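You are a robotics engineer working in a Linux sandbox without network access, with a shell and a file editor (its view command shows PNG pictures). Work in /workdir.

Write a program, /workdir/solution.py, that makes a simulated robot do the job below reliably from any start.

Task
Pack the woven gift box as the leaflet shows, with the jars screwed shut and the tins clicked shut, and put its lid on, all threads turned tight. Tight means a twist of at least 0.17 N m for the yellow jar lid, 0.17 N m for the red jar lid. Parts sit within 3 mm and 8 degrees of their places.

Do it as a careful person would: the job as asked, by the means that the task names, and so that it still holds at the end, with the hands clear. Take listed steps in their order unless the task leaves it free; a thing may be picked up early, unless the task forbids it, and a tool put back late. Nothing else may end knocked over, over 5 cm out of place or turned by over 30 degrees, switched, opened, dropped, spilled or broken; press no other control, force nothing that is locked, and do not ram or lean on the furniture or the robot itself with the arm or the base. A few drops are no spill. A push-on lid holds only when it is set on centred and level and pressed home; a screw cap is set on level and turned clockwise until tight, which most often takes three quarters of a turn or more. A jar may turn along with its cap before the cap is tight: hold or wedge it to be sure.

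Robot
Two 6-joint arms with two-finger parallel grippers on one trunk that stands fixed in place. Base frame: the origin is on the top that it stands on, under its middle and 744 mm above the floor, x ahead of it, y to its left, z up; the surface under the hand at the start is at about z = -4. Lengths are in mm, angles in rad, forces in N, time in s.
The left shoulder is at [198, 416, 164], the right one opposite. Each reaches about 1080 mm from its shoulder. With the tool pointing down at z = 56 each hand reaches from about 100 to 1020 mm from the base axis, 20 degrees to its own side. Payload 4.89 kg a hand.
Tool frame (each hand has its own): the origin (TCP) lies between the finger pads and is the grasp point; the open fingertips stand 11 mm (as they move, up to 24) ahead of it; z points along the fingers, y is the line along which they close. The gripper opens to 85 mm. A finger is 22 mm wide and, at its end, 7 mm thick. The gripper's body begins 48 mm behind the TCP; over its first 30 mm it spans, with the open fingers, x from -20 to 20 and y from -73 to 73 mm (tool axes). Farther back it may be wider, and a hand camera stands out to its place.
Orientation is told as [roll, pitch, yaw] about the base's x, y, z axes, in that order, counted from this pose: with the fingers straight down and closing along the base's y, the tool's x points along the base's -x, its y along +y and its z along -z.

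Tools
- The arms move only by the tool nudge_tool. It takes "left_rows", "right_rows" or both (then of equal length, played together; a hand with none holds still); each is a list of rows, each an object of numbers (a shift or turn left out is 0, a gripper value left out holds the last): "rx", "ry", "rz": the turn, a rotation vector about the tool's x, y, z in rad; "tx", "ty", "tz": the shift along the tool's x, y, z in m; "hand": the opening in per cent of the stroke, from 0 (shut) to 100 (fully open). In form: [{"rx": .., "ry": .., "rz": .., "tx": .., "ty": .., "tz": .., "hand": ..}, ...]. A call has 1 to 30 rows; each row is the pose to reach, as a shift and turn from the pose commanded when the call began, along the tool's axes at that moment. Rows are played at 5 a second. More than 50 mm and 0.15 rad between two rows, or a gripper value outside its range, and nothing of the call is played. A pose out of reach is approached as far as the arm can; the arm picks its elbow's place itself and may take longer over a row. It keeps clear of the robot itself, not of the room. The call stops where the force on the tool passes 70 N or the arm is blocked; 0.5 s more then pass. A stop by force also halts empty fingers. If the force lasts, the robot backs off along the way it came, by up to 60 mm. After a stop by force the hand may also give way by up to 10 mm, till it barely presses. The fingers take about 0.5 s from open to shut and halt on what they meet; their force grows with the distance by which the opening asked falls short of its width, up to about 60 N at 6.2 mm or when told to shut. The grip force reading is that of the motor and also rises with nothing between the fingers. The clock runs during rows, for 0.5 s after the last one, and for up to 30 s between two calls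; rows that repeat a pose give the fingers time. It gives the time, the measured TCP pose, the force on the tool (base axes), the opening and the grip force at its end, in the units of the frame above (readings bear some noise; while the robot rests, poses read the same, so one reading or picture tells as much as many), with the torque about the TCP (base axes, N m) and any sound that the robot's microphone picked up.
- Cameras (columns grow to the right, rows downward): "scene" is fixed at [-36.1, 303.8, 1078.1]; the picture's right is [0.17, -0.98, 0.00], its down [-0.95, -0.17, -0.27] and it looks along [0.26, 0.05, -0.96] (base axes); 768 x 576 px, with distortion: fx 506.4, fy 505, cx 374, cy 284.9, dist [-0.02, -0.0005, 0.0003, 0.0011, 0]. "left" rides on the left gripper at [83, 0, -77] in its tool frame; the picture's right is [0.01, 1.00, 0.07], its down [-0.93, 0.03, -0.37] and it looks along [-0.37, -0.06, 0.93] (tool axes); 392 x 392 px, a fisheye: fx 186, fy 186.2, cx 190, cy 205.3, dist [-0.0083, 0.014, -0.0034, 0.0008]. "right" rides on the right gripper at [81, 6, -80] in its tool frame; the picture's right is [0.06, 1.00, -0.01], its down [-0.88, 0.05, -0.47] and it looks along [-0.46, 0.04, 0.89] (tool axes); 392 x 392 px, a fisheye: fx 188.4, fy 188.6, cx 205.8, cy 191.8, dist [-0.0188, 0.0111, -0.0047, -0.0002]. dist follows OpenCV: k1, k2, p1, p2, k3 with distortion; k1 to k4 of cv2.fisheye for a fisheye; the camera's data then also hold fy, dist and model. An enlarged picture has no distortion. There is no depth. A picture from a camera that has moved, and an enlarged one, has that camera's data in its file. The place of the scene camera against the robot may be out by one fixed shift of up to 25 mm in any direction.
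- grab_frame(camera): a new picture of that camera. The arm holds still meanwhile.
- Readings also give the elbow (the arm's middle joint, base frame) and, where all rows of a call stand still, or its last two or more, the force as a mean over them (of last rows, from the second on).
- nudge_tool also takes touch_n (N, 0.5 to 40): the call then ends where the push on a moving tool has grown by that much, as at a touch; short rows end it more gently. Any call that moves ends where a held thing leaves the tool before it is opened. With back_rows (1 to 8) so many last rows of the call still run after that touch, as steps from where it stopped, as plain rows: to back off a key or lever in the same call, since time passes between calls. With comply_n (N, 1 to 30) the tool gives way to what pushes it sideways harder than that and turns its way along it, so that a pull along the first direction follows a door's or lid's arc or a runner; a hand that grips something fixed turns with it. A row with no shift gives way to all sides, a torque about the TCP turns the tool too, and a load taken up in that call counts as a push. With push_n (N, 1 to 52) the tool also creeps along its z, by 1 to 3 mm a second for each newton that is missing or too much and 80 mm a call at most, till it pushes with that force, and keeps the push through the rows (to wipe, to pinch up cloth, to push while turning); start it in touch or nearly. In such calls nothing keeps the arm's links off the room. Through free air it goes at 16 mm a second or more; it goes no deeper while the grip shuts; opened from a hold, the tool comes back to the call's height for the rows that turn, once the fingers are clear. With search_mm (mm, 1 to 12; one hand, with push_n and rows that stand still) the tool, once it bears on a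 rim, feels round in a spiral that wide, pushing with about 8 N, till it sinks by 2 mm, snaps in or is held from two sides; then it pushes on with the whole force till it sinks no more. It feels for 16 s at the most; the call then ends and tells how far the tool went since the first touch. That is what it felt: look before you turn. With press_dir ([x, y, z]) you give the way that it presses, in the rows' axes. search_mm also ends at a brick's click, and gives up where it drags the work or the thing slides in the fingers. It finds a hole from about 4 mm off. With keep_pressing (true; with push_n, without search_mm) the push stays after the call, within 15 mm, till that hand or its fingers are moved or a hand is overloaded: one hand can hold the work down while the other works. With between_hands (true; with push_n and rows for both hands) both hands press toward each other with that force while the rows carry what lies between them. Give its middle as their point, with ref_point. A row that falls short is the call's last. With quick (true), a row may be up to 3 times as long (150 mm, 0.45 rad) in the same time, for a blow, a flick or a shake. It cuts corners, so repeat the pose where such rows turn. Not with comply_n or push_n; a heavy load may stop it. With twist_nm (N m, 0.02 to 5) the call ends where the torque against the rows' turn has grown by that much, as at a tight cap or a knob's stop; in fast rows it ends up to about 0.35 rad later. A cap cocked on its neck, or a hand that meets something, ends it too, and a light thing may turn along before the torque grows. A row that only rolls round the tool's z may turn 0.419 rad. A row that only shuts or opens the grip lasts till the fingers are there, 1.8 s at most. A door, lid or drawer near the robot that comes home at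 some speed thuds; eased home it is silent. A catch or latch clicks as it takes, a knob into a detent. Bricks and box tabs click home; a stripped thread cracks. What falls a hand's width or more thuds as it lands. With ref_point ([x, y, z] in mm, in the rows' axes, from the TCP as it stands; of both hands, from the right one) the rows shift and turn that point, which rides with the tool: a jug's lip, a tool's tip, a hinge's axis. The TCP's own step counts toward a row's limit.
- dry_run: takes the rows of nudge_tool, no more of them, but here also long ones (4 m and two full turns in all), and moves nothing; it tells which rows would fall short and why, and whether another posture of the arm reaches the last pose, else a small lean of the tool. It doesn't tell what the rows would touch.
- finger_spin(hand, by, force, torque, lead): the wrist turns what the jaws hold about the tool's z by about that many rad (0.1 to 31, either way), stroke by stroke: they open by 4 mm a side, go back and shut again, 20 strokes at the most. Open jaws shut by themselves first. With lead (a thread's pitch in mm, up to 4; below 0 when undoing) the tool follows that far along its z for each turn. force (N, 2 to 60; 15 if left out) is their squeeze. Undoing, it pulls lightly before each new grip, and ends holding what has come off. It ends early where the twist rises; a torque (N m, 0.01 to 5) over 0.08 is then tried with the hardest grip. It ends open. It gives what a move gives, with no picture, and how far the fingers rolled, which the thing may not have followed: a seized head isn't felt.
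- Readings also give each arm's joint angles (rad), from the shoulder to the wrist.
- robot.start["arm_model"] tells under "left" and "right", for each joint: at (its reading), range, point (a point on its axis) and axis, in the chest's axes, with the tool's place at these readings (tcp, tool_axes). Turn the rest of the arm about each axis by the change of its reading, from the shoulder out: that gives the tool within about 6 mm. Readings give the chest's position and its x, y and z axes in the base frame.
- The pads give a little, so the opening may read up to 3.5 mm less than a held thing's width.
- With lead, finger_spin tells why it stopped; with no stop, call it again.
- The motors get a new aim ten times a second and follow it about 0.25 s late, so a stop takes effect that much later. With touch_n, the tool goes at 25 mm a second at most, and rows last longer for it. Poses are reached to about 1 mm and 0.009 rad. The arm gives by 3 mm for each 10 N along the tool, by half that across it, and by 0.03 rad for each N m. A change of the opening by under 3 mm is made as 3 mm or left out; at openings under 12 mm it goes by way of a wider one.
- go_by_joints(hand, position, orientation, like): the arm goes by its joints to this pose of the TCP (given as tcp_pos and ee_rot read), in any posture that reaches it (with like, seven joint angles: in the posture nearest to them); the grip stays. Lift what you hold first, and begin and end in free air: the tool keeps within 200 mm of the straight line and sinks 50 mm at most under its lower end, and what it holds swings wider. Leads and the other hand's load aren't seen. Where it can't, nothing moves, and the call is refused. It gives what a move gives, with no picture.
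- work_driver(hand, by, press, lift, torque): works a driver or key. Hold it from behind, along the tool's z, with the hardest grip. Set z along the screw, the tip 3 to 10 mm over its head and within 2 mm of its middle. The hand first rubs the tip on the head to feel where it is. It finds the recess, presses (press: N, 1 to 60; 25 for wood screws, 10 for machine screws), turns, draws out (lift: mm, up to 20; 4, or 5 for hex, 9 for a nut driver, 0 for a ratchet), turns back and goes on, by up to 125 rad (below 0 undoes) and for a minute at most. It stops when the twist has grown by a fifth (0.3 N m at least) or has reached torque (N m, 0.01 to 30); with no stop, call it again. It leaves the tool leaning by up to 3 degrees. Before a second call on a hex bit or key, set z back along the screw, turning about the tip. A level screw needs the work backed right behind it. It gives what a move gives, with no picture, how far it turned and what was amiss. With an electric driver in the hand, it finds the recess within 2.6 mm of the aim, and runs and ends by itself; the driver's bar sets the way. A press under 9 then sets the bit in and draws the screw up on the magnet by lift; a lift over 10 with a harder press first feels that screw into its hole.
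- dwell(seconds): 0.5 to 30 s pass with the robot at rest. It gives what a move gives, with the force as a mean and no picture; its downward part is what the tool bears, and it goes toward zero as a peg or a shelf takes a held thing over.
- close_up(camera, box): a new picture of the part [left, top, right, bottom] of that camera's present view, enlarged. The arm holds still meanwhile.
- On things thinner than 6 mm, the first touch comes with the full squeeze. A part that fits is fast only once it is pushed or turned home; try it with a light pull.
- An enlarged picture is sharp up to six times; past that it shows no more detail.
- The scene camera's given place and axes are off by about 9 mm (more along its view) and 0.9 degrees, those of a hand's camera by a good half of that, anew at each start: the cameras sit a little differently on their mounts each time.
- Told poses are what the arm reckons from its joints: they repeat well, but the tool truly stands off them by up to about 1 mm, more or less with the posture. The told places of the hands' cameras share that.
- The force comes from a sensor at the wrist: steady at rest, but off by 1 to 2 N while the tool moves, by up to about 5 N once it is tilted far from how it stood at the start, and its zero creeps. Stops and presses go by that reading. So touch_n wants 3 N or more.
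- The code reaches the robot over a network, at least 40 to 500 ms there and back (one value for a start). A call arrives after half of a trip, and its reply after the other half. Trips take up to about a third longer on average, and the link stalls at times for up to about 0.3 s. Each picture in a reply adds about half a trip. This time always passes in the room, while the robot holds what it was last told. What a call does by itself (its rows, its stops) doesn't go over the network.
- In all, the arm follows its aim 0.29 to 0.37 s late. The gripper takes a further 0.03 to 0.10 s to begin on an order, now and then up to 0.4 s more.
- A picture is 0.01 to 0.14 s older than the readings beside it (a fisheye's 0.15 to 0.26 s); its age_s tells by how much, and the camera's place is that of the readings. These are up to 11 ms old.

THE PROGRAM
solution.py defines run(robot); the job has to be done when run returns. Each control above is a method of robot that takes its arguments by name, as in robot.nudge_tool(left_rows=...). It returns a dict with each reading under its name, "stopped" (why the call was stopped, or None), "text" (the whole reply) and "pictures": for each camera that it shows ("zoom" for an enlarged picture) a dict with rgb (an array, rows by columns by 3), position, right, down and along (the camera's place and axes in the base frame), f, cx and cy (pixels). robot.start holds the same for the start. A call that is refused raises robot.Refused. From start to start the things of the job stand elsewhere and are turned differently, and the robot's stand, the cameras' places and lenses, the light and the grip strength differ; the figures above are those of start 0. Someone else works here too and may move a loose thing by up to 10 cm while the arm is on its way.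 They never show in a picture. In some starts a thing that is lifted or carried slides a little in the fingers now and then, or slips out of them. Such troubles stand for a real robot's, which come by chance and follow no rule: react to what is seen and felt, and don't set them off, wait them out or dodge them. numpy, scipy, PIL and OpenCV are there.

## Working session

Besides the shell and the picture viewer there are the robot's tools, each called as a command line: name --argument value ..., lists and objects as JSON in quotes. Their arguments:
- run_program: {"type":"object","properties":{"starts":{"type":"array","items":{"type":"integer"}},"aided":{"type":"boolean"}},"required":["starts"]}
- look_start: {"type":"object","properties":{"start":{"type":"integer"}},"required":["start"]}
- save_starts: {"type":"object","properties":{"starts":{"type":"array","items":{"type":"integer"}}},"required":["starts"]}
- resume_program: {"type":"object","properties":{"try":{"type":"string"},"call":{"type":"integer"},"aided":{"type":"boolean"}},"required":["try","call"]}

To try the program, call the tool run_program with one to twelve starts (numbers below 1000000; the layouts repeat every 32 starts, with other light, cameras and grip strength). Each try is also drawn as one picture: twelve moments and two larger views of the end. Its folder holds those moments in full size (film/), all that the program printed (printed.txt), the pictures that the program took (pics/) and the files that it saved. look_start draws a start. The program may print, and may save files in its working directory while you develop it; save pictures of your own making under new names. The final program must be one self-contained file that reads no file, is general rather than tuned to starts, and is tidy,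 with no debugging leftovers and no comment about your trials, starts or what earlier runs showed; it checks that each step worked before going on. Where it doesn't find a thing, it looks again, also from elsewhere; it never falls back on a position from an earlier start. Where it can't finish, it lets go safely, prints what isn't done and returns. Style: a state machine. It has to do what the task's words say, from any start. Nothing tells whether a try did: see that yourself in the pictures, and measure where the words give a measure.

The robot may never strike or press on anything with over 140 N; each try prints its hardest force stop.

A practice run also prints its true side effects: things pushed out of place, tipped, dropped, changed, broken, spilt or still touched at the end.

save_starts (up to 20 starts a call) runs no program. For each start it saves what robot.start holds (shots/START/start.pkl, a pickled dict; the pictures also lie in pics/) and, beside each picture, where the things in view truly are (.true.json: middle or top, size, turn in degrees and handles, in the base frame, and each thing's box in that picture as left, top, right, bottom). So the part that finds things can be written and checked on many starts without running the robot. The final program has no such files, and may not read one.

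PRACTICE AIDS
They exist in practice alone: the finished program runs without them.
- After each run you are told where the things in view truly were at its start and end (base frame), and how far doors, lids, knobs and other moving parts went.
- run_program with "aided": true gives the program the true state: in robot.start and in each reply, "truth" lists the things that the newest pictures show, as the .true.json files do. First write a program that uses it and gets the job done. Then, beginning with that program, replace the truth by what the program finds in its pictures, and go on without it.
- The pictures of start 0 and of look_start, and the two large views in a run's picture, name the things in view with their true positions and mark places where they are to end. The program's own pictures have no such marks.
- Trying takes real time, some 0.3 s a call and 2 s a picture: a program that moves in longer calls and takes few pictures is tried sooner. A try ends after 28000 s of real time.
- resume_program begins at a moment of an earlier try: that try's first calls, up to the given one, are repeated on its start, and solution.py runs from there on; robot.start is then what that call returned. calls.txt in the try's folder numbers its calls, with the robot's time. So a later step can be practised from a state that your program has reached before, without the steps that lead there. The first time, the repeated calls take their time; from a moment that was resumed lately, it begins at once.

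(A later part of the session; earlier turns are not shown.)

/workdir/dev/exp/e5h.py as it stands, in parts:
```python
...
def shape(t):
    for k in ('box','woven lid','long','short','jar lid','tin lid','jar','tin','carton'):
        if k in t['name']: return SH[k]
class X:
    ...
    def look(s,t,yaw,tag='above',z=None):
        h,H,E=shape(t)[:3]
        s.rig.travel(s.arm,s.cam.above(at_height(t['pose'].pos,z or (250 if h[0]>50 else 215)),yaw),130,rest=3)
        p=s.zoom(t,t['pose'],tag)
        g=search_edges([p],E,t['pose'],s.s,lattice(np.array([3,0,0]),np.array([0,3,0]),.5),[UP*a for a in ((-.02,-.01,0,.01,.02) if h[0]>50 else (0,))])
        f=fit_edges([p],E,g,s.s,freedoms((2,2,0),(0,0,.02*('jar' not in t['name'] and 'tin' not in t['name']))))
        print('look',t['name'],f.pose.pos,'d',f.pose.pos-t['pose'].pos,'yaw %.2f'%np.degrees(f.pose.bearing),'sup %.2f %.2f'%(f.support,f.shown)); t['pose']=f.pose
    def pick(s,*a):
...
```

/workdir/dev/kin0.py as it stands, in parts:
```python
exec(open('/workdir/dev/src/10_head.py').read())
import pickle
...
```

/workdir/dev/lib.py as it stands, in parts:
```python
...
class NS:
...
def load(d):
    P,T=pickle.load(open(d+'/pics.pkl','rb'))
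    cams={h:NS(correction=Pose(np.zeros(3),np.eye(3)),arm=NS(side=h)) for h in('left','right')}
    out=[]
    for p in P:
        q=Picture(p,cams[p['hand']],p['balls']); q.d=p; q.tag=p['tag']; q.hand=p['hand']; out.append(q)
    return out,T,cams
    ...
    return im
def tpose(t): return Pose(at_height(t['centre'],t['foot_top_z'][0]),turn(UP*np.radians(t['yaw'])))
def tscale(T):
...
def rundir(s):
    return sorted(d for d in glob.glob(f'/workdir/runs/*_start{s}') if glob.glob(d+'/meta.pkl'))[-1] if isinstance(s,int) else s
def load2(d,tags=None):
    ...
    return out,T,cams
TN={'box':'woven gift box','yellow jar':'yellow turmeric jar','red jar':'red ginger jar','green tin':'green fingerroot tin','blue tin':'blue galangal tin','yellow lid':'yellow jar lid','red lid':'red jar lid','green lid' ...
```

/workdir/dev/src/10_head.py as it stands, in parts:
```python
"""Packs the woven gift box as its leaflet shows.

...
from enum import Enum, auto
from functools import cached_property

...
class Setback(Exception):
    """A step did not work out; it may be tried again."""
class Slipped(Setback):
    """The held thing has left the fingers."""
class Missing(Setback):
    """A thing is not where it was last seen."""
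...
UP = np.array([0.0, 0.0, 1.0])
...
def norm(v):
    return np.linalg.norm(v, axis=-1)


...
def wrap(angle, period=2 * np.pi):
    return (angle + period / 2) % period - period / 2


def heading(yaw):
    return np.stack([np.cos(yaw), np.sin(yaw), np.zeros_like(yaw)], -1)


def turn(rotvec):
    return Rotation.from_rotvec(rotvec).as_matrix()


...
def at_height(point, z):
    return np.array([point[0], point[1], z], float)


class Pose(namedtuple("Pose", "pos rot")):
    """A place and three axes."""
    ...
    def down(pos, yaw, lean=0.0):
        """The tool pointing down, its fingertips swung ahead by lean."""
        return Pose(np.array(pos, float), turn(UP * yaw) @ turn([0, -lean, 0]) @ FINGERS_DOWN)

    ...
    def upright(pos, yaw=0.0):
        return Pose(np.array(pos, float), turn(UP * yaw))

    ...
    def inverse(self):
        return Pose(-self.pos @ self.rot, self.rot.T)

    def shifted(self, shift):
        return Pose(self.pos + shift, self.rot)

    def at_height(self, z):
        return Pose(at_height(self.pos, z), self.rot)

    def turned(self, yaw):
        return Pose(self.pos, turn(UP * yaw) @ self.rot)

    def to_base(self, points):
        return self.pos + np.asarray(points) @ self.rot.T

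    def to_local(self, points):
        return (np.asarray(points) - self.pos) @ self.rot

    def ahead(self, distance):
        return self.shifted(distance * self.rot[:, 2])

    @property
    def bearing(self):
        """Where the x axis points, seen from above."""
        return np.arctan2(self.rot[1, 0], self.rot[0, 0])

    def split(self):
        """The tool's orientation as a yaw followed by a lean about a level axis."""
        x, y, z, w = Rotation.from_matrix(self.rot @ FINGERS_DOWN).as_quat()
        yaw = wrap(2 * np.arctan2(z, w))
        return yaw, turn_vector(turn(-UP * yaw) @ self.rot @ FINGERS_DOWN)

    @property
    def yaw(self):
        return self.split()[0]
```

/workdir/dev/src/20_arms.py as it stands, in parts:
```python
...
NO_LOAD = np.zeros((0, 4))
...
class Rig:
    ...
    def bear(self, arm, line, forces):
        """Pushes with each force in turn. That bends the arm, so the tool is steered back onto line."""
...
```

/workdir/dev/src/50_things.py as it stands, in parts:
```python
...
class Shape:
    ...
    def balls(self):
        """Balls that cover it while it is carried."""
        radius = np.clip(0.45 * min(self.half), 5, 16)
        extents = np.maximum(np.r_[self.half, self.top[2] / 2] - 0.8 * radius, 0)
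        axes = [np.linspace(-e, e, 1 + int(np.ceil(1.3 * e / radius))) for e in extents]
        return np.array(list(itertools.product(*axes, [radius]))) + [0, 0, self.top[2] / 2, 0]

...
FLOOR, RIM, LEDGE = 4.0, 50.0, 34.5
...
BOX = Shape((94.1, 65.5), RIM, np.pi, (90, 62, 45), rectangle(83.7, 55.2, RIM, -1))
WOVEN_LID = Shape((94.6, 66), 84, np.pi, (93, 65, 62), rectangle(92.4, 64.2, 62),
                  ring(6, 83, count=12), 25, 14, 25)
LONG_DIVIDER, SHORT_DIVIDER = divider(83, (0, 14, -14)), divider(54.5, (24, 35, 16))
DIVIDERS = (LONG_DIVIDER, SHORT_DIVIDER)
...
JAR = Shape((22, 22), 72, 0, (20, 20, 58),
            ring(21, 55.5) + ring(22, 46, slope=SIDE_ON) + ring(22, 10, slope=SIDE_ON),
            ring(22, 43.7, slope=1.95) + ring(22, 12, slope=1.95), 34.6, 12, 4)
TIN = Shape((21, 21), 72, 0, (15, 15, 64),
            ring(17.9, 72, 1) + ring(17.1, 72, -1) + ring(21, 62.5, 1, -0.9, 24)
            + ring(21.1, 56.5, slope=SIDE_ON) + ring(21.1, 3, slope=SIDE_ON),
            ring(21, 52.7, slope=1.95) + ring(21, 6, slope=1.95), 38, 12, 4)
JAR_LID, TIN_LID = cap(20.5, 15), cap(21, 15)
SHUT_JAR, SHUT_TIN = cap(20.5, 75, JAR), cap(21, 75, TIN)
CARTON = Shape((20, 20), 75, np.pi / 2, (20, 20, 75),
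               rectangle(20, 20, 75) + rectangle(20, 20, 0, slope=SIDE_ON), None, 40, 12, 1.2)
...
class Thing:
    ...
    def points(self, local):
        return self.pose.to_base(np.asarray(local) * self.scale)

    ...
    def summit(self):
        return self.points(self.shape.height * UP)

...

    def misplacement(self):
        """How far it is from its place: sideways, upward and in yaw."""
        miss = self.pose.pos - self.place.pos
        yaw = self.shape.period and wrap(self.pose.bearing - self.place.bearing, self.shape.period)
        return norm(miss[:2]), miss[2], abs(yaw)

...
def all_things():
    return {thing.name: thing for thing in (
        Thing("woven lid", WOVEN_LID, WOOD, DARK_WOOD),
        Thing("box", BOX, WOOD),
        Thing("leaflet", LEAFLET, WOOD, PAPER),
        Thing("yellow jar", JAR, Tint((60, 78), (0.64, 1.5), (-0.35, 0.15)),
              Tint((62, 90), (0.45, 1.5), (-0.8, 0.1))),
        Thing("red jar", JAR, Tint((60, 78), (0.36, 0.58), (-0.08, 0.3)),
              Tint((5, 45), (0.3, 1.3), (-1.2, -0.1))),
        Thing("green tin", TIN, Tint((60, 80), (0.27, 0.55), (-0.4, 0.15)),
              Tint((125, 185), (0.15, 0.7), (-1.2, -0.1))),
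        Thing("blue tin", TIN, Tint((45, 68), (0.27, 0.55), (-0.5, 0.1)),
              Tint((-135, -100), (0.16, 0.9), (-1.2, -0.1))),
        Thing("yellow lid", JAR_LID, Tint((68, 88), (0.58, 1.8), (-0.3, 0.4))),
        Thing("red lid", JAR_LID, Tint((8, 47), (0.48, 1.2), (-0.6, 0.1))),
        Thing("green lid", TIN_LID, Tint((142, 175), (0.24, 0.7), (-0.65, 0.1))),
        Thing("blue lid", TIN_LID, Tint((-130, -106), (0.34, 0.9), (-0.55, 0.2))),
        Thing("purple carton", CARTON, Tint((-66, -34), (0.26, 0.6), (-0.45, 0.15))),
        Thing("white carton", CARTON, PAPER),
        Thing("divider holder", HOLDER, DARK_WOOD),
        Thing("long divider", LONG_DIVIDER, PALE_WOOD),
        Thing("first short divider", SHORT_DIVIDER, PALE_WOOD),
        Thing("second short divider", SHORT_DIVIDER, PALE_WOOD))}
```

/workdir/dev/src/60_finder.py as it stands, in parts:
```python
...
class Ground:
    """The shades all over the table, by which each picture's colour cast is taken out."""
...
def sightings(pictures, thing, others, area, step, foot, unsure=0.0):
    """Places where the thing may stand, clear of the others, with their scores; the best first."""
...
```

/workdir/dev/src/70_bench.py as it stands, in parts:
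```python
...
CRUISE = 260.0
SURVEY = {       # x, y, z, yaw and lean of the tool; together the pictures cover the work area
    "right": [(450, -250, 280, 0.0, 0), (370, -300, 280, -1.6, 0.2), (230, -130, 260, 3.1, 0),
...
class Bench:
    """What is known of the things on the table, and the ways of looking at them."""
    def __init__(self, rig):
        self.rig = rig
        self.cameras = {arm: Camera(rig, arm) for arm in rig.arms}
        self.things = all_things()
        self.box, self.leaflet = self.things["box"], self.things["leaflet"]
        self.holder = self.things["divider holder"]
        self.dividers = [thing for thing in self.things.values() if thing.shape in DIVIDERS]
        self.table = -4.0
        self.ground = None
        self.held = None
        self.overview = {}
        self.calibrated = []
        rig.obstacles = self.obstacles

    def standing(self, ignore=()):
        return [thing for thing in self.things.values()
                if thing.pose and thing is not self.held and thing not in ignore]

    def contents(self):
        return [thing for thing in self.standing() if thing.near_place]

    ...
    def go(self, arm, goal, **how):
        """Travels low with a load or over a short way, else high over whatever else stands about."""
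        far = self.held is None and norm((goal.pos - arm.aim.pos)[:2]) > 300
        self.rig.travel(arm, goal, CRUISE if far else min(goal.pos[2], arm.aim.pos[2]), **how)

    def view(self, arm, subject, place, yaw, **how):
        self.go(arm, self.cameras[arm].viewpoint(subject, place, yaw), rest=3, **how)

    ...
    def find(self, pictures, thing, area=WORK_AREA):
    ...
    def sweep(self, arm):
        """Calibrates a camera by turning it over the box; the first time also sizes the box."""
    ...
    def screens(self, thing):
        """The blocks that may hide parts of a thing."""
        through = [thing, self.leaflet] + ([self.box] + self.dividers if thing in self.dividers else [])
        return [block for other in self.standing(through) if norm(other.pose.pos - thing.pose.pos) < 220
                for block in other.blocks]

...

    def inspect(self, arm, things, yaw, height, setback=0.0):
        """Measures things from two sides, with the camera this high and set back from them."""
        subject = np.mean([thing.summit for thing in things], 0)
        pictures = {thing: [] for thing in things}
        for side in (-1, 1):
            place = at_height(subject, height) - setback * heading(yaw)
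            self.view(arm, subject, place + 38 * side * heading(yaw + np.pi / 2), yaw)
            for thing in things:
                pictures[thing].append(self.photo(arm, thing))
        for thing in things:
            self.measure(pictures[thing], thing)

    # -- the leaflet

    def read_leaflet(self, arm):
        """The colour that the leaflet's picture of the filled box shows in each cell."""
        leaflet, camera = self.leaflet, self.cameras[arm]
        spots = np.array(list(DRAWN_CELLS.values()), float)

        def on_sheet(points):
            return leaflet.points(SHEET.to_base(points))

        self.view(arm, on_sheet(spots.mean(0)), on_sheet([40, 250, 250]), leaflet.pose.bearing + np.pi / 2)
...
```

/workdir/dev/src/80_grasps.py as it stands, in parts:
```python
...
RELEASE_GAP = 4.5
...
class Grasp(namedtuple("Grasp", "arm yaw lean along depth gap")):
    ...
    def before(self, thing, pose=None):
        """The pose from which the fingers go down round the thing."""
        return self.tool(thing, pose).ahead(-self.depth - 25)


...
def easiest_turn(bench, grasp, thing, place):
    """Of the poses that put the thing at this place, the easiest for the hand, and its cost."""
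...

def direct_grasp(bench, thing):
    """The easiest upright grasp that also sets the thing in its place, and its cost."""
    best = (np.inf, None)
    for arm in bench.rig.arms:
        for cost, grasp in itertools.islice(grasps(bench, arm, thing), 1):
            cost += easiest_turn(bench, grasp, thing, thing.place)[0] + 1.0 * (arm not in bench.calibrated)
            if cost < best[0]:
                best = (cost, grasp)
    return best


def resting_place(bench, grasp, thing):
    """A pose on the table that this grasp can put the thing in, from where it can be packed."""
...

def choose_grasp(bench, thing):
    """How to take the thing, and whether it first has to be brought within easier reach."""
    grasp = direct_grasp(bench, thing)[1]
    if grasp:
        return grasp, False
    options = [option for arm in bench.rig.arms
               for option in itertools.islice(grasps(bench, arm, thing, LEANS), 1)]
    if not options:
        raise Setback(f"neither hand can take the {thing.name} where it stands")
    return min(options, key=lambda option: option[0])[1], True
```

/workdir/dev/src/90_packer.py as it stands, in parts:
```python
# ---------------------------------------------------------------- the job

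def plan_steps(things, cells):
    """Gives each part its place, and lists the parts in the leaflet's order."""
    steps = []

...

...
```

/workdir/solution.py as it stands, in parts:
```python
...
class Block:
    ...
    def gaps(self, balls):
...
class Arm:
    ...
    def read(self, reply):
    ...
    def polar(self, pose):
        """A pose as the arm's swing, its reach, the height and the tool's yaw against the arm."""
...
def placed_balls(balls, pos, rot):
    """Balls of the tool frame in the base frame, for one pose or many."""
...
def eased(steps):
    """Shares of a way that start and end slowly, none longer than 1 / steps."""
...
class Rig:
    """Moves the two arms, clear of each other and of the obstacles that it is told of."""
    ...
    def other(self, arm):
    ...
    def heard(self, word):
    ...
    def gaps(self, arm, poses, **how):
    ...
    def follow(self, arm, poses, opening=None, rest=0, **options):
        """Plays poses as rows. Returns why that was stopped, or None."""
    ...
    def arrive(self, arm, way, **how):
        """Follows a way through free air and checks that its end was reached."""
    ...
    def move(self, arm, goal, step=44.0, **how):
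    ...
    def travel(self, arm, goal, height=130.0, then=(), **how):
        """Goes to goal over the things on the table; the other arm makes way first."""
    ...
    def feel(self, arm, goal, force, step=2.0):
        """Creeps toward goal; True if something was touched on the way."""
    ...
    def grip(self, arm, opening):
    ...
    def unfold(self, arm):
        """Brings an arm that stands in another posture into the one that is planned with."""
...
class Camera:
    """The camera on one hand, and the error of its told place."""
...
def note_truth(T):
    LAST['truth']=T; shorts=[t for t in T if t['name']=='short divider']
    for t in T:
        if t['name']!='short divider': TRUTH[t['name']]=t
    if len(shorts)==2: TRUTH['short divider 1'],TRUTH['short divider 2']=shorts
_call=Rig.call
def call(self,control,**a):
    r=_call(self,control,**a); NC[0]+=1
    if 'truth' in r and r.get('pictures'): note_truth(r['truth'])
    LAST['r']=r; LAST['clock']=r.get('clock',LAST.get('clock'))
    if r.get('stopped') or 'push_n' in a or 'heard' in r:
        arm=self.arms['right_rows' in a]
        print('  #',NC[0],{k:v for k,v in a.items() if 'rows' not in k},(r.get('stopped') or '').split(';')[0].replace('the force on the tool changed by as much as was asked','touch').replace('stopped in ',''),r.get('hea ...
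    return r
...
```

```bash
cd /workdir; cat > dev/src/85_hold.py <<'E'
# ---------------------------------------------------------------- working with a held thing

SEATED = 2.5                  # a thing that touches down within this of its height is home
CAP_SINKS = 4.0               # a centred cap goes at least this far over its neck before it touches
TIGHT, TIGHT_ENOUGH = 0.26, 0.2       # twists in N m


class Hold:
    """A thing in a hand, how it sits there, and what the hand can do with it."""

    def __init__(self, bench, grasp, thing):
        self.bench, self.rig, self.grasp, self.arm, self.thing = bench, bench.rig, grasp, grasp.arm, thing
        self.origin = thing.pose
        planned = grasp.tool(thing).inverse() @ thing.pose
        self.grip = Pose(self.arm.pose.to_local(thing.pose.pos) * [1, 0, 1], planned.rot)
        self.arm.load = placed_balls(thing.shape.balls() * thing.scale, *self.grip)
        self.misses = 0
        bench.held = thing

    @property
    def pose(self):
        return self.arm.pose @ self.grip

    @property
    def firm(self):
        """Whether the opening is that of the thing."""
        return max(self.thing.width - 4, 1.0) < self.arm.opening < self.thing.width + 1.8

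    def tool_for(self, pose):
        return pose @ self.grip.inverse()

    def height_over(self, pose):
        return self.pose.pos[2] - pose.pos[2]

    def look(self):
        self.thing.pose = self.pose
        return self.bench.photo(self.arm, self.thing, 10)

    def check_grip(self):
        if not self.firm:
            raise Slipped("the fingers have closed on nothing")
        self.look()

    def raise_to(self, z):
        """Lifts the thing's foot to this height, gently at first."""
        start = self.arm.aim
        rise = z - (start @ self.grip).pos[2]
        if rise > 0:
            self.rig.move(self.arm, start.shifted(rise * UP), step=15)

    def hover(self, target, z):
        """Brings the thing over its target, with its foot at this height, and sees how it sits."""
        self.bench.go(self.arm, self.tool_for(target.at_height(z)), rest=3,
                      then=[self.tool_for(target)])
        self.check_grip()

    def lower(self, target, force=4.0, step=3.0):
        """Goes down until the thing touches; returns how far over the target that is."""
        self.rig.move(self.arm, self.tool_for(target).at_height(self.arm.aim.pos[2]))
        if not self.rig.feel(self.arm, self.tool_for(target.shifted(-7 * UP)), force, step):
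            raise Setback(f"there is nothing under the {self.thing.name}")
        return self.height_over(target)

    def press(self, *forces):
        """Pushes the thing down with these forces in turn, and eases off."""
        self.rig.bear(self.arm, self.arm.pose, forces + (forces[-1] / 2, 2, 2))

    def slot_in(self, target):
        """Dips one corner of a divider into the box, leads it to the wall, and levels it."""
        axes = self.tool_for(target).rot
        tilt = 4.2 / self.thing.shape.half[0]
        leeway = 1.5 * self.misses

        def pose(along, up, angle):
            place = target.pos + along * axes[:, 0] + (up + (RIM - FLOOR) * self.thing.scale) * UP
            return self.tool_for(Pose(place, turn(-angle * axes[:, 1]) @ target.rot))

        self.rig.move(self.arm, pose(-2 - leeway, 10, tilt))
        if self.rig.feel(self.arm, pose(-2 - leeway, 0, tilt), 4, 2):
            raise Setback("the divider's corner met the box")
        self.rig.move(self.arm, pose(1.2 + leeway, 0, tilt), step=2)
        if self.rig.feel(self.arm, pose(0.4 + leeway, -7, 0), 4, 1.5):
            raise Setback("the divider's end met the box")
        return self.lower(target.shifted((0.4 + leeway) * axes[:, 0]), 6)

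    def set_on_neck(self, target):
        """Sets a cap over its neck; where it lands on the rim, tries a little to each side."""
        on_rim = self.thing.host.summit[2] - target.pos[2]
        for shift in [np.zeros(3)] + [1.3 * heading(angle) for angle in np.arange(5) * 0.8 * np.pi]:
            if self.lower(target.shifted(shift), step=1.5) < on_rim - CAP_SINKS:
                return
            self.rig.move(self.arm, self.arm.aim.shifted(3 * UP))
        raise Setback(f"the {self.thing.name} does not go over its neck")

    def click(self):
        """Presses a push-on lid until it snaps."""
        for forces in ((15, 30, 42), (20, 40, 52, 52)):
            self.press(*forces)
            if self.rig.heard("snap") or self.rig.heard("click"):
                return
        raise Setback(f"the {self.thing.name} did not click")

    def wrist_room(self, tool, way):
        """How far the hand can turn from this pose: 1 counter-clockwise, -1 clockwise."""
        angles = np.arange(0, 6.3, 0.1)
        poses = [tool.turned(way * angle) for angle in angles]
        free = self.rig.gaps(self.arm, poses, load=NO_LOAD, ignore=self.bench.contents() + [self.bench.box]) > 8
        return angles[max(np.argmin(free) - 1, 0)]

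    def regrip(self):
        """Lets go of a cap, turns the wrist back and takes hold again."""
        rig, arm, width = self.rig, self.arm, self.thing.width
        start = arm.aim
        angles = self.wrist_room(start, 1) * eased(self.wrist_room(start, 1) / 0.14)
        rig.grip(arm, width + RELEASE_GAP)
        rig.move(arm, start.shifted(18 * UP), step=8)
        rig.arrive(arm, [start.shifted(18 * UP).turned(angle) for angle in angles], opening=width + 9)
        if rig.feel(arm, start.turned(angles[-1]), 6):
            raise Slipped("the fingers met something round the cap")
        rig.grip(arm, width - self.thing.shape.squeeze)
        if not self.firm:
            raise Slipped("the fingers missed the cap")

    def twist(self, forces, limit, angle, pace):
        """Turns a cap clockwise while bearing on it, until the twist reaches limit.

        Returns the greatest twist that was felt, and what is left of the angle.
        """
        rig, arm, felt = self.rig, self.arm, 0.0
        while angle > 0.1:
            if self.wrist_room(arm.aim, -1) < 0.8:
                self.regrip()
            line, room = arm.pose, min(self.wrist_room(arm.aim, -1), angle)
            if room < 0.1:
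                raise Setback("the wrist has no room to turn the cap")
            rig.bear(arm, line, forces)
            for part in np.array_split(np.full(int(room / pace) + 1, room / (int(room / pace) + 1)),
                                       int(room / pace) // 26 + 1):
                rows = [arm.aim @ Pose.upright([0, 0, 0], turned) for turned in np.cumsum(part)]
                stopped = rig.follow(arm, rows, rest=2, push_n=forces[-1], twist_nm=limit)
                if stopped and "torque" in stopped:
                    return limit, angle
                if stopped:
                    raise Setback(f"the turn was stopped ({stopped})")
                felt, angle, line = max(felt, arm.torque[2]), angle - part.sum(), line.turned(-part.sum())
            rig.bear(arm, line, (forces[-1] / 2, 2, 2))
        return felt, 0.0

    def screw(self):
        """Runs a cap down, then wedges the jar against the box's floor and turns the cap tight."""
        left = self.twist((16, 16), 0.09, 9.0, 0.14)[1]
        for _ in range(2):
            felt, left = self.twist((18, 36, 52, 52), TIGHT, left + 1.6, 0.06)
            if felt >= TIGHT_ENOUGH:
                return
        raise Setback(f"the {self.thing.host.name} turns along at {felt:.2f} N m")

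    def let_go(self):
        """Opens only a little, so that the thing stays put, and draws the fingers off it."""
        self.thing.pose = self.pose
        self.bench.held, self.arm.load = None, NO_LOAD
        self.rig.grip(self.arm, max(self.arm.opening, self.thing.width, 9) + RELEASE_GAP)
        self.rig.move(self.arm, self.arm.aim.ahead(-self.grasp.depth - 25), step=8)


def take(bench, grasp, thing):
    """Looks at a thing from above and from the side, and closes the fingers on it."""
    rig, arm = bench.rig, grasp.arm
    distance = 140 + 0.8 * thing.shape.half[0]
    bench.view(arm, thing.summit, at_height(thing.summit, max(thing.summit[2] + distance, bench.table + 215)),
               grasp.tool(thing).yaw, opening=thing.width + grasp.gap)
    pictures = [bench.photo(arm, thing)]
    bench.measure(pictures, thing)
    bench.go(arm, grasp.before(thing), rest=3, then=[grasp.tool(thing)])
    bench.measure(pictures + [bench.photo(arm, thing)], thing, doubt=4)
    rig.move(arm, grasp.tool(thing).ahead(-grasp.depth - 6), step=10)
    if rig.feel(arm, grasp.tool(thing), 6, 4):
        raise Setback(f"the fingers met something at the {thing.name}")
    rig.grip(arm, max(thing.width - thing.shape.squeeze, 0))
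    return Hold(bench, grasp, thing)


E
cat >> dev/src/90_packer.py <<'E'
class State(Enum):
    SURVEY = auto()
    CHOOSE = auto()
    SEARCH = auto()
    CALIBRATE = auto()
    READ_LEAFLET = auto()
    GRASP = auto()
    CARRY = auto()
    SET_DOWN = auto()
    SLOT_IN = auto()
    SCREW = auto()
    CLICK = auto()
    PUT_ASIDE = auto()
    CHECK = auto()
    RECOVER = auto()
    FINISH = auto()
    END = auto()


CENTRED, CENTRED_ENOUGH, ALIGNED = 1.7, 2.5, np.radians(4)
MOST_SETBACKS = 14            # for each thing


class Packer:
    """The state machine. Each state is a method of its name that returns the next state."""

    def __init__(self, robot):
        self.rig = Rig(robot)
        self.bench = Bench(self.rig)
        self.arm = self.rig.arms[0]
        self.steps = []
        self.thing = self.grasp_plan = self.hold = self.target = self.sought = self.setback = None
        self.aside = self.reviewed = False
        self.unchecked = []
        self.setbacks, self.searches, self.corrections = Counter(), Counter(), Counter()

    def run(self):
        state = State.SURVEY
        while state is not State.END:
            try:
                state = getattr(self, state.name.lower())()
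            except Setback as setback:
                print(f"{state.name}: {setback}")
                self.setback = setback
                self.setbacks[self.thing] += 1
                state = State.RECOVER if self.setbacks[self.thing] <= MOST_SETBACKS else State.FINISH

    def survey(self):
        bench = self.bench
        for arm in self.rig.arms:
            self.rig.unfold(arm)
        pictures = bench.survey(20.0 * (self.setbacks[None] % 3))
        for thing in bench.things.values():
            if thing not in bench.dividers:
                bench.find(pictures, thing)
        return State.CHOOSE

    def choose(self):
        """Decides from what is known what has to be done next."""
        bench = self.bench
        if not bench.ground:
            return State.SURVEY
        for thing in (bench.box, bench.leaflet):
            if not thing.pose:
                return self.seek(thing)
        if not bench.calibrated:
            self.arm = min(self.rig.arms, key=lambda arm: abs(arm.polar(Pose.down(bench.box.pose.pos, 0))[1] - 500))
            return State.CALIBRATE
        if not self.steps:
            return State.READ_LEAFLET
        if self.hold:
            return State.PUT_ASIDE if self.aside else State.CARRY
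        if self.unchecked:
            return State.CHECK
        self.thing = next((thing for thing in self.steps if not thing.packed), None)
        if not self.thing:
            return State.FINISH
        if not self.thing.pose:
            return self.seek(self.thing)
        if self.thing.shape is WOVEN_LID and not self.reviewed:
            self.reviewed = True
            self.unchecked = [thing for thing in bench.contents() if thing not in bench.dividers]
            return State.CHECK
        self.grasp_plan, self.aside = choose_grasp(bench, self.thing, self.arm)
        self.arm = self.grasp_plan.arm
        return State.GRASP if self.aside or self.arm in bench.calibrated else State.CALIBRATE

    def seek(self, thing):
        self.sought = thing
        return State.SEARCH

    def search(self):
        thing = self.sought
        self.searches[thing] += 1
        if not self.bench.search(self.arm, thing, self.searches[thing] - 1):
            raise Missing(thing)
        if thing.host and not thing.near_place:
            thing.packed = False
            self.unchecked = [other for other in self.unchecked if other is not thing]
            self.aside = True
        return State.CHOOSE

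    def calibrate(self):
        self.bench.sweep(self.arm)
        return State.CHOOSE

    def read_leaflet(self):
        """The box is packed as the leaflet shows it to someone who faces both."""
        box, leaflet = self.bench.box, self.bench.leaflet
        self.arm = sorted(self.rig.arms, key=lambda arm: norm(arm.base - leaflet.pose.pos))[self.setbacks[None] % 2]
        cells = self.bench.read_leaflet(self.arm)
        if box.pose.rot[:, 0] @ leaflet.pose.rot[:, 0] < 0:
            box.pose = box.pose.turned(np.pi)
        self.steps = plan_steps(self.bench.things, cells)
        self.arm = self.bench.calibrated[0]
        return State.CHOOSE

    def grasp(self):
        thing = self.thing
        self.hold = take(self.bench, self.grasp_plan, thing)
        self.hold.check_grip()
        self.searches.clear()
        if thing.host is self.bench.box and thing.near_place and self.bench.measured_by is self.arm:
            if thing not in self.bench.dividers and abs(thing.misplacement()[1]) < SEATED:
                turns = [thing.place.turned(angle) for angle in thing.shape.turns()]
                self.target = min(turns, key=lambda pose: abs(wrap(pose.bearing - thing.pose.bearing)))
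                self.hold.raise_to(self.target.pos[2] + 3)
                return State.SET_DOWN
        return State.CHOOSE

    def clearance(self):
        """The height at which a thing's foot passes over the box and what is in it."""
        return max(thing.summit[2] for thing in self.bench.contents() + [self.bench.box]) + 16

    def carry(self):
        bench, hold, thing = self.bench, self.hold, self.thing
        hold.raise_to(self.clearance())
        tool = hold.tool_for(easiest_turn(bench, hold.grasp, thing, thing.place)[1])
        if thing.shape is JAR_LID:
            tool = tool.turned(hold.wrist_room(tool, 1))
        lens = hold.grip.pos[2] - bench.cameras[self.arm].mount.pos[2]
        height = max(self.clearance() + lens + 10, thing.host.summit[2] + 110 + thing.host.shape.half[0])
        bench.inspect(self.arm, [thing.host], tool.yaw, height, -60.0 * (thing.shape is WOVEN_LID))
        spin = (tool @ hold.grip).bearing - thing.place.bearing
        self.target = thing.place.turned(spin - (thing.shape.period and wrap(spin, thing.shape.period)))
        hold.hover(self.target, self.clearance())
        return {JAR_LID: State.SCREW, TIN_LID: State.CLICK, LONG_DIVIDER: State.SLOT_IN,
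                SHORT_DIVIDER: State.SLOT_IN}.get(thing.shape, State.SET_DOWN)

    def settle(self, height, entry):
        """Presses home what has entered its seat, and lets go of it."""
        if height < entry:
            self.hold.press(12)
        if SEATED < self.hold.height_over(self.target) < entry:
            self.hold.press(15, 30)
        if self.hold.height_over(self.target) > SEATED:
            raise Setback(f"the {self.thing.name} stopped {height:.0f} mm short of its place")
        return self.release(self.thing)

    def slot_in(self):
        return self.settle(self.hold.slot_in(self.target), 18)

    def set_down(self):
        height = self.hold.lower(self.target)
        if self.thing.shape is WOVEN_LID:
            return self.settle(height, 11)
        if height > 8:
            raise Setback(f"the {self.thing.name} stopped {height:.0f} mm short of its place")
        return self.release(self.thing)

    def screw(self):
        self.hold.set_on_neck(self.target)
        self.hold.screw()
        return self.shut(SHUT_JAR)

    def click(self):
        self.rig.sounds.clear()
        self.hold.set_on_neck(self.target)
        self.hold.click()
        return self.shut(SHUT_TIN)

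    def shut(self, shape):
        """From now on a lid and its vessel are one thing."""
        lid, vessel = self.thing, self.thing.host
        vessel.pose = vessel.pose._replace(pos=at_height(self.hold.pose.pos, vessel.pose.pos[2]))
        vessel.shape, vessel.tint, lid.packed = shape, lid.tint, True
        return self.release(vessel)

    def release(self, thing):
        self.unchecked = [thing]
        self.reviewed &= thing.shape is WOVEN_LID
        self.let_go()
        return State.CHECK

    def let_go(self):
        hold, self.hold = self.hold, None
        if hold:
            hold.let_go()

    def put_aside(self):
        """Sets the held thing on the table, to be taken anew; a divider goes back where it stood."""
        hold, thing = self.hold, self.thing
        hold.raise_to(self.clearance())
        target = hold.origin if thing.shape in DIVIDERS else resting_place(self.bench, hold.grasp, thing)
        hold.hover(target, target.pos[2] + 30)
        if hold.lower(target) > 6:
            raise Setback(f"the {thing.name} met something over the table")
        self.let_go()
        return State.CHOOSE

    def check(self):
        """Looks whether what was set down stands in its place."""
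        bench, things = self.bench, self.unchecked
        covered = things[0].shape is WOVEN_LID
        bench.inspect(self.arm, things if covered else [bench.box] + things, self.arm.pose.yaw,
                      bench.table + (320 if covered else 260))
        for thing in things:
            sideways, upward, yaw = thing.misplacement()
            limit = CENTRED if self.corrections[thing] < 2 and thing.shape.half[0] < 30 else CENTRED_ENOUGH
            thing.packed = sideways < limit + 3 * covered and abs(upward) < SEATED and yaw < ALIGNED
            self.corrections[thing] += not thing.packed
        self.unchecked = []
        return State.CHOOSE if max(self.corrections.values()) < 8 else State.FINISH

    def recover(self):
        """Gets the hand out of trouble after a setback."""
        rig, arm, hold, setback = self.rig, self.arm, self.hold, self.setback
        if hold and (isinstance(setback, Slipped) or not hold.firm):
            self.let_go()
            self.thing.pose = hold.origin._replace(pos=at_height(self.thing.pose.pos, hold.origin.pos[2]))
        elif hold:
            hold.misses += not isinstance(setback, Missing)
            self.aside |= hold.misses > 2
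            hold.raise_to(self.clearance())
        elif arm.pose.pos[2] < self.bench.table + 125:
            rig.move(arm, arm.aim.ahead(-40), step=10)
        if isinstance(setback, Missing):
            if setback.thing.pose:
                setback.thing.refuted.append(setback.thing.pose.pos)
            return self.seek(setback.thing)
        return State.CHOOSE

    def finish(self):
        """Lets go of whatever is still held, takes the hands clear and tells what is not done."""
        actions = [self.put_aside, self.set_down_here] + [partial(self.bench.park, arm) for arm in (
            self.arm, self.rig.other(self.arm))]
        for action in actions[0 if self.hold else 2:]:
            try:
                action()
            except Setback as setback:
                print(f"FINISH: {setback}")
        left = [thing.name for thing in self.steps if not thing.packed] if self.steps else ["everything"]
        print("Not done: " + ", ".join(left) + "." if left else "The box is packed and its lid is on.")
        return State.END

    def set_down_here(self):
        if self.hold:
            self.rig.feel(self.arm, self.hold.tool_for(self.hold.pose.at_height(self.bench.table - 3)), 4)
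            self.let_go()


def run(robot):
    Packer(robot).run()
E
python3 - <<'E'
p='/workdir/dev/src/10_head.py'; s=open(p).read()
s=s.replace("import cached_property","import cached_property, partial"); open(p,'w').write(s)
p='/workdir/dev/src/70_bench.py'; s=open(p).read()
s=s.replace("        self.held = None\n","        self.held = None\n        self.measured_by = None       # the arm that last measured the box\n",1)
s=s.replace('''            self.measure(pictures[thing], thing)
''','''            self.measure(pictures[thing], thing)
        if self.box in things:
            self.measured_by = arm
''')
s=s.replace('''    def view(self''','''    def park(self, arm):
        parks = [park for park in self.rig.parks(arm) if abs(park.pos[1]) > 450]
        self.rig.travel(arm, parks[0], CRUISE)

    def view(self''')
s=s.replace('''if thing.pose and thing is not self.held and thing not in ignore]''','''if thing.pose and thing is not self.held and thing not in ignore and not thing.merged]''')
s=s.replace('''setback=0.0):
        """Measures things from two sides, with the camera this high and set back from them."""''','''beyond=0.0):
        """Measures things from two sides, with the camera this high and this far past them."""''').replace("- setback * heading(yaw)","+ beyond * heading(yaw)")
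open(p,'w').write(s)
p='/workdir/dev/src/90_packer.py'; s=open(p).read()
s=s.replace("-60.0 * (thing","60.0 * (thing"); open(p,'w').write(s)
p='/workdir/dev/src/50_things.py'; s=open(p).read()
s=s.replace('''    def misplacement(self)''','''    @property
    def merged(self):
        """Whether it is a lid that has become part of its vessel."""
        return self.packed and self.host.shape is not BOX

    def misplacement(self)'''); open(p,'w').write(s)
p='/workdir/dev/src/80_grasps.py'; s=open(p).read()
s=s.replace("def direct_grasp(bench, thing):","def direct_grasp(bench, thing, at_work=None):").replace('''            cost += easiest_turn(bench, grasp, thing, thing.place)[0] + 1.0 * (arm not in bench.calibrated)
''','''            cost += easiest_turn(bench, grasp, thing, thing.place)[0]
            cost += 1.0 * (arm not in bench.calibrated) + (2.0 if thing.near_place else 0.2) * (arm is not at_work)
''').replace("def choose_grasp(bench, thing):","def choose_grasp(bench, thing, at_work):").replace("direct_grasp(bench, thing)[1]","direct_grasp(bench, thing, at_work)[1]")
open(p,'w').write(s)
E
cat > dev/exp/h.py <<'E'


import sys,pickle,time,os,traceback
np.set_printoptions(linewidth=200,suppress=True,precision=1,floatmode='fixed')
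META=[]; MEAS=[]; LAST={'tag':'','clock':0,'truth':[]}; TRUTH={}; NC=[0]
TN={'box':'woven gift box','yellow jar':'yellow turmeric jar','red jar':'red ginger jar','green tin':'green fingerroot tin','blue tin':'blue galangal tin','yellow lid':'yellow jar lid','red lid':'red jar lid','green lid':'green tin lid','blue lid':'blue tin lid','purple carton':'purple tea carton','white carton':'white tea carton','first short divider':'short divider','second short divider':'short divider'}
def note_truth(T):
    LAST['truth']=T; shorts=[t for t in T if t['name']=='short divider']
    for t in T:
        if t['name']!='short divider':
            o=TRUTH.get(t['name']); h=LAST.get('packer') and LAST['packer'].thing
            if o and 'centre' in t and t['name']!='leaflet' and t['name']!='rhizome' and norm(np.subtract(o['centre'],t['centre']))>6 and t['name'] not in LAST.get('touched',()): print('  MOVED',t['name'],o['centre'],t['centre'],t.get('tilt'))
            TRUTH[t['name']]=t
    if len(shorts)==2: TRUTH['short divider 1'],TRUTH['short divider 2']=shorts
def true_of(thing):
    L=[t for t in LAST['truth'] if t['name']==TN.get(thing.name,thing.name) and 'centre' in t]
    return min(L,key=lambda t:norm(t['centre']-thing.pose.pos)) if L else None
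_call=Rig.call
def call(self,control,**a):
    r=_call(self,control,**a); NC[0]+=1
    if 'truth' in r and r.get('pictures'): note_truth(r['truth'])
    LAST['r']=r; LAST['clock']=r.get('clock') or LAST.get('clock')
    if r.get('stopped') or 'push_n' in a or 'heard' in r:
        arm=self.arms['right_rows' in a]
        print('    #',NC[0],' '.join('%s=%s'%(k,v) for k,v in a.items() if 'rows' not in k),(r.get('stopped') or '').split(';')[0].replace('the force on the tool changed by as much as was asked','touch').replace('stopped in ',''),r.get('heard',''),arm.pose.pos,'yaw %.2f'%arm.pose.yaw,'lean',(arm.pose.rot[:2,2]*1000).astype(int),'F',arm.force.round().astype(int),'T',arm.torque[2],'w',arm.opening)
    return r
Rig.call=call
_picture=Camera.picture
def picture(self,data,of_load=False):
    p=_picture(self,data,of_load); arm=self.arm; p.index=len(META)
    META.append(dict({k:v for k,v in data.items() if k!='rgb'},balls=p.robot_balls.astype('f4'),tag=LAST['tag'],hand=arm.side,tcp=tuple(arm.pose),opening=arm.opening,truth=LAST.get('truth'),fix=tuple(self.correction),call=NC[0])); return p
Camera.picture=picture
SHAPES={v:k for k,v in list(globals().items()) if isinstance(v,Shape)}
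_fit=fit_edges
def fit_edges(*a,**k):
    LAST['fit']=f=_fit(*a,**k); return f
def record(kind,pictures,thing,**k):
    MEAS.append(dict(kind=kind,pics=[p.index for p in pictures],name=thing.name,shape=SHAPES[thing.shape],prior=tuple(thing.pose),scale=thing.scale,truth=true_of(thing),tag=LAST['tag'],**k))
def err(thing,pose):
    t=true_of(thing)
    if not t: return ''
    return 'err %s %s'%(pose.to_base(UP*thing.shape.height*thing.scale/2*(72/75 if thing.shape in(SHUT_JAR,SHUT_TIN) else 1))-t['centre'],'TILT %d'%t['tilt'] if t['tilt']>1 else '')
_measure=Bench.measure
def measure(self,pictures,thing,*a,**k):
    record('measure',pictures,thing,screens=[(tuple(b.pose),b.half,b.round) for b in self.screens(thing)]); old=thing.pose
    try: return _measure(self,pictures,thing,*a,**k)
    finally: f=LAST['fit']; print('   m%d'%(len(MEAS)-1),thing.name,f.pose.pos,'d',f.pose.pos-old.pos,'sup %.2f %.2f'%(f.support,f.weakest),err(thing,f.pose))
Bench.measure=measure
_photo=Bench.photo
def photo(self,arm,thing,*a):
    p=_photo(self,arm,thing,*a)
    if thing is self.held:
        record('held',[p],thing); t=true_of(thing)
        if t: print('   h%d'%(len(MEAS)-1),'in hand true-assumed',(t['centre']-thing.points(UP*thing.shape.height/2))@arm.pose.rot,'tilt',t['tilt'],'w %.1f/%.1f'%(arm.opening,thing.width),arm.squeeze)
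    return p
Bench.photo=photo
_find=Bench.candidates
def candidates(self,pictures,thing,*a):
    r=_find(self,pictures,thing,*a); print('   find',thing.name,[round(float(c[0]),2) for c in r[:3]],*((r[0][1].pose.pos,err(r[0][1],r[0][1].pose)) if r else ())); return r
Bench.candidates=candidates
def wrap_state(name):
    f=getattr(Packer,name)
    def g(self):
        LAST['packer']=self; LAST['tag']=name; things=list(self.unchecked)
        if self.hold: LAST['touched']=[TN.get(self.thing.name,self.thing.name)]
        if name!='choose': print(name.upper(),self.thing and self.thing.name,self.arm.side,'#',NC[0],'t',LAST['clock'],*(tuple(np.round(self.grasp_plan[1:],1).tolist()),self.aside) if name=='grasp' else ())
        r=f(self)
        if name=='check': print('   =>',[(t.name,np.round(t.misplacement(),2).tolist(),bool(t.packed)) for t in things])
        if name=='read_leaflet': print('   =>',[(t.name,np.sign(t.seat.pos[:2]).astype(int).tolist()) for t in self.steps if t.shape in(JAR,TIN,CARTON)])
        if name=='calibrate': b=self.bench; t=TRUTH.get('woven gift box'); print('   => scale %.3f table %.1f sup %.2f %.2f'%(b.box.scale,b.table,LAST['fit'].support,LAST['fit'].weakest),t and (round(t['size'][0]/188.2,3),t['foot_top_z']),err(b.box,b.box.pose))
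        return r
    setattr(Packer,name,g)
for _s in State:
    if _s is not State.END: wrap_state(_s.name.lower())
_run=globals().get('run')
def run(robot):
    sys.stdout=open('log.txt','w',buffering=1); t0=time.time(); note_truth(robot.start.get('truth',[]))
    try: globals().get('main',_run)(robot)
    except Exception: traceback.print_exc(file=sys.stdout)
    finally: pickle.dump((META,TRUTH),open('meta.pkl','wb')); pickle.dump(MEAS,open('meas.pkl','wb')); print('real',round(time.time()-t0),'cpu',round(time.process_time()),'clock',LAST['clock'])
E
dev/build.sh dev/exp/h.py; python3 -c "import solution"; python3 -m pyflakes solution.py 2>/dev/null | head
cat > dev/d9.py <<'E'
exec(open('dev/lib.py').read())
for s in (101,104,105,106,108,115,123,127):
    P,T,c=load2(s,('leaflet','survey')); F=pickle.load(open(rundir(s)+'/fix.pkl','rb'))
    for h in c: c[h].correction=Pose(*F[h])
    S=[p for p in P if p.tag=='survey']; L=[p for p in P if p.tag=='leaflet']; Ground(S,-4)
    lf=sightings(S,all_things()['leaflet'],[],WORK_AREA,4,-4,.05)[0][1]
    b=NS(leaflet=lf,cameras={0:NS(frame=lambda:L[0],zoom=lambda p:L[3])},view=lambda *a:0)
    _l=linear_sum_assignment; last=[]
    def linear_sum_assignment(m): last[:]=[m]; return _l(m)
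    try: r=Bench.read_leaflet(b,0)
    except Setback as e: r=e
    linear_sum_assignment=_l; m=-last[0]; print(s,r,m[_l(-m)],np.sort(m.ravel())[-7].round(2))
E
python3 dev/d9.py
```

```text
2124 solution.py
101 {'yellow': (-1, -1), 'purple': (0, -1), 'red': (1, -1), 'green': (-1, 1), 'white': (0, 1), 'blue': (1, 1)} [1. 1. 1. 1. 1. 1.] 0.34
104 {'yellow': (-1, -1), 'purple': (0, -1), 'red': (1, -1), 'green': (-1, 1), 'white': (0, 1), 'blue': (1, 1)} [1. 1. 1. 1. 1. 1.] 0.89
105 {'yellow': (-1, -1), 'purple': (0, -1), 'red': (1, -1), 'green': (-1, 1), 'white': (0, 1), 'blue': (1, 1)} [1. 1. 1. 1. 1. 1.] 0.74
106 {'yellow': (-1, -1), 'white': (0, -1), 'red': (1, -1), 'green': (-1, 1), 'purple': (0, 1), 'blue': (1, 1)} [1. 1. 1. 1. 1. 1.] 0.93
108 {'yellow': (-1, -1), 'white': (0, -1), 'red': (1, -1), 'green': (-1, 1), 'purple': (0, 1), 'blue': (1, 1)} [1. 1. 1. 1. 1. 1.] 0.44
115 {'yellow': (-1, -1), 'purple': (0, -1), 'red': (1, -1), 'green': (-1, 1), 'white': (0, 1), 'blue': (1, 1)} [1. 1. 1. 1. 1. 1.] 0.24
123 {'yellow': (-1, -1), 'white': (0, -1), 'red': (1, -1), 'green': (-1, 1), 'purple': (0, 1), 'blue': (1, 1)} [1. 1. 1. 1. 1. 1.] 0.36
127 {'yellow': (-1, -1), 'white': (0, -1), 'red': (1, -1), 'green': (-1, 1), 'purple': (0, 1), 'blue': (1, 1)} [1.   1.   0.98 1.   1.   1.  ] 0.89
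```

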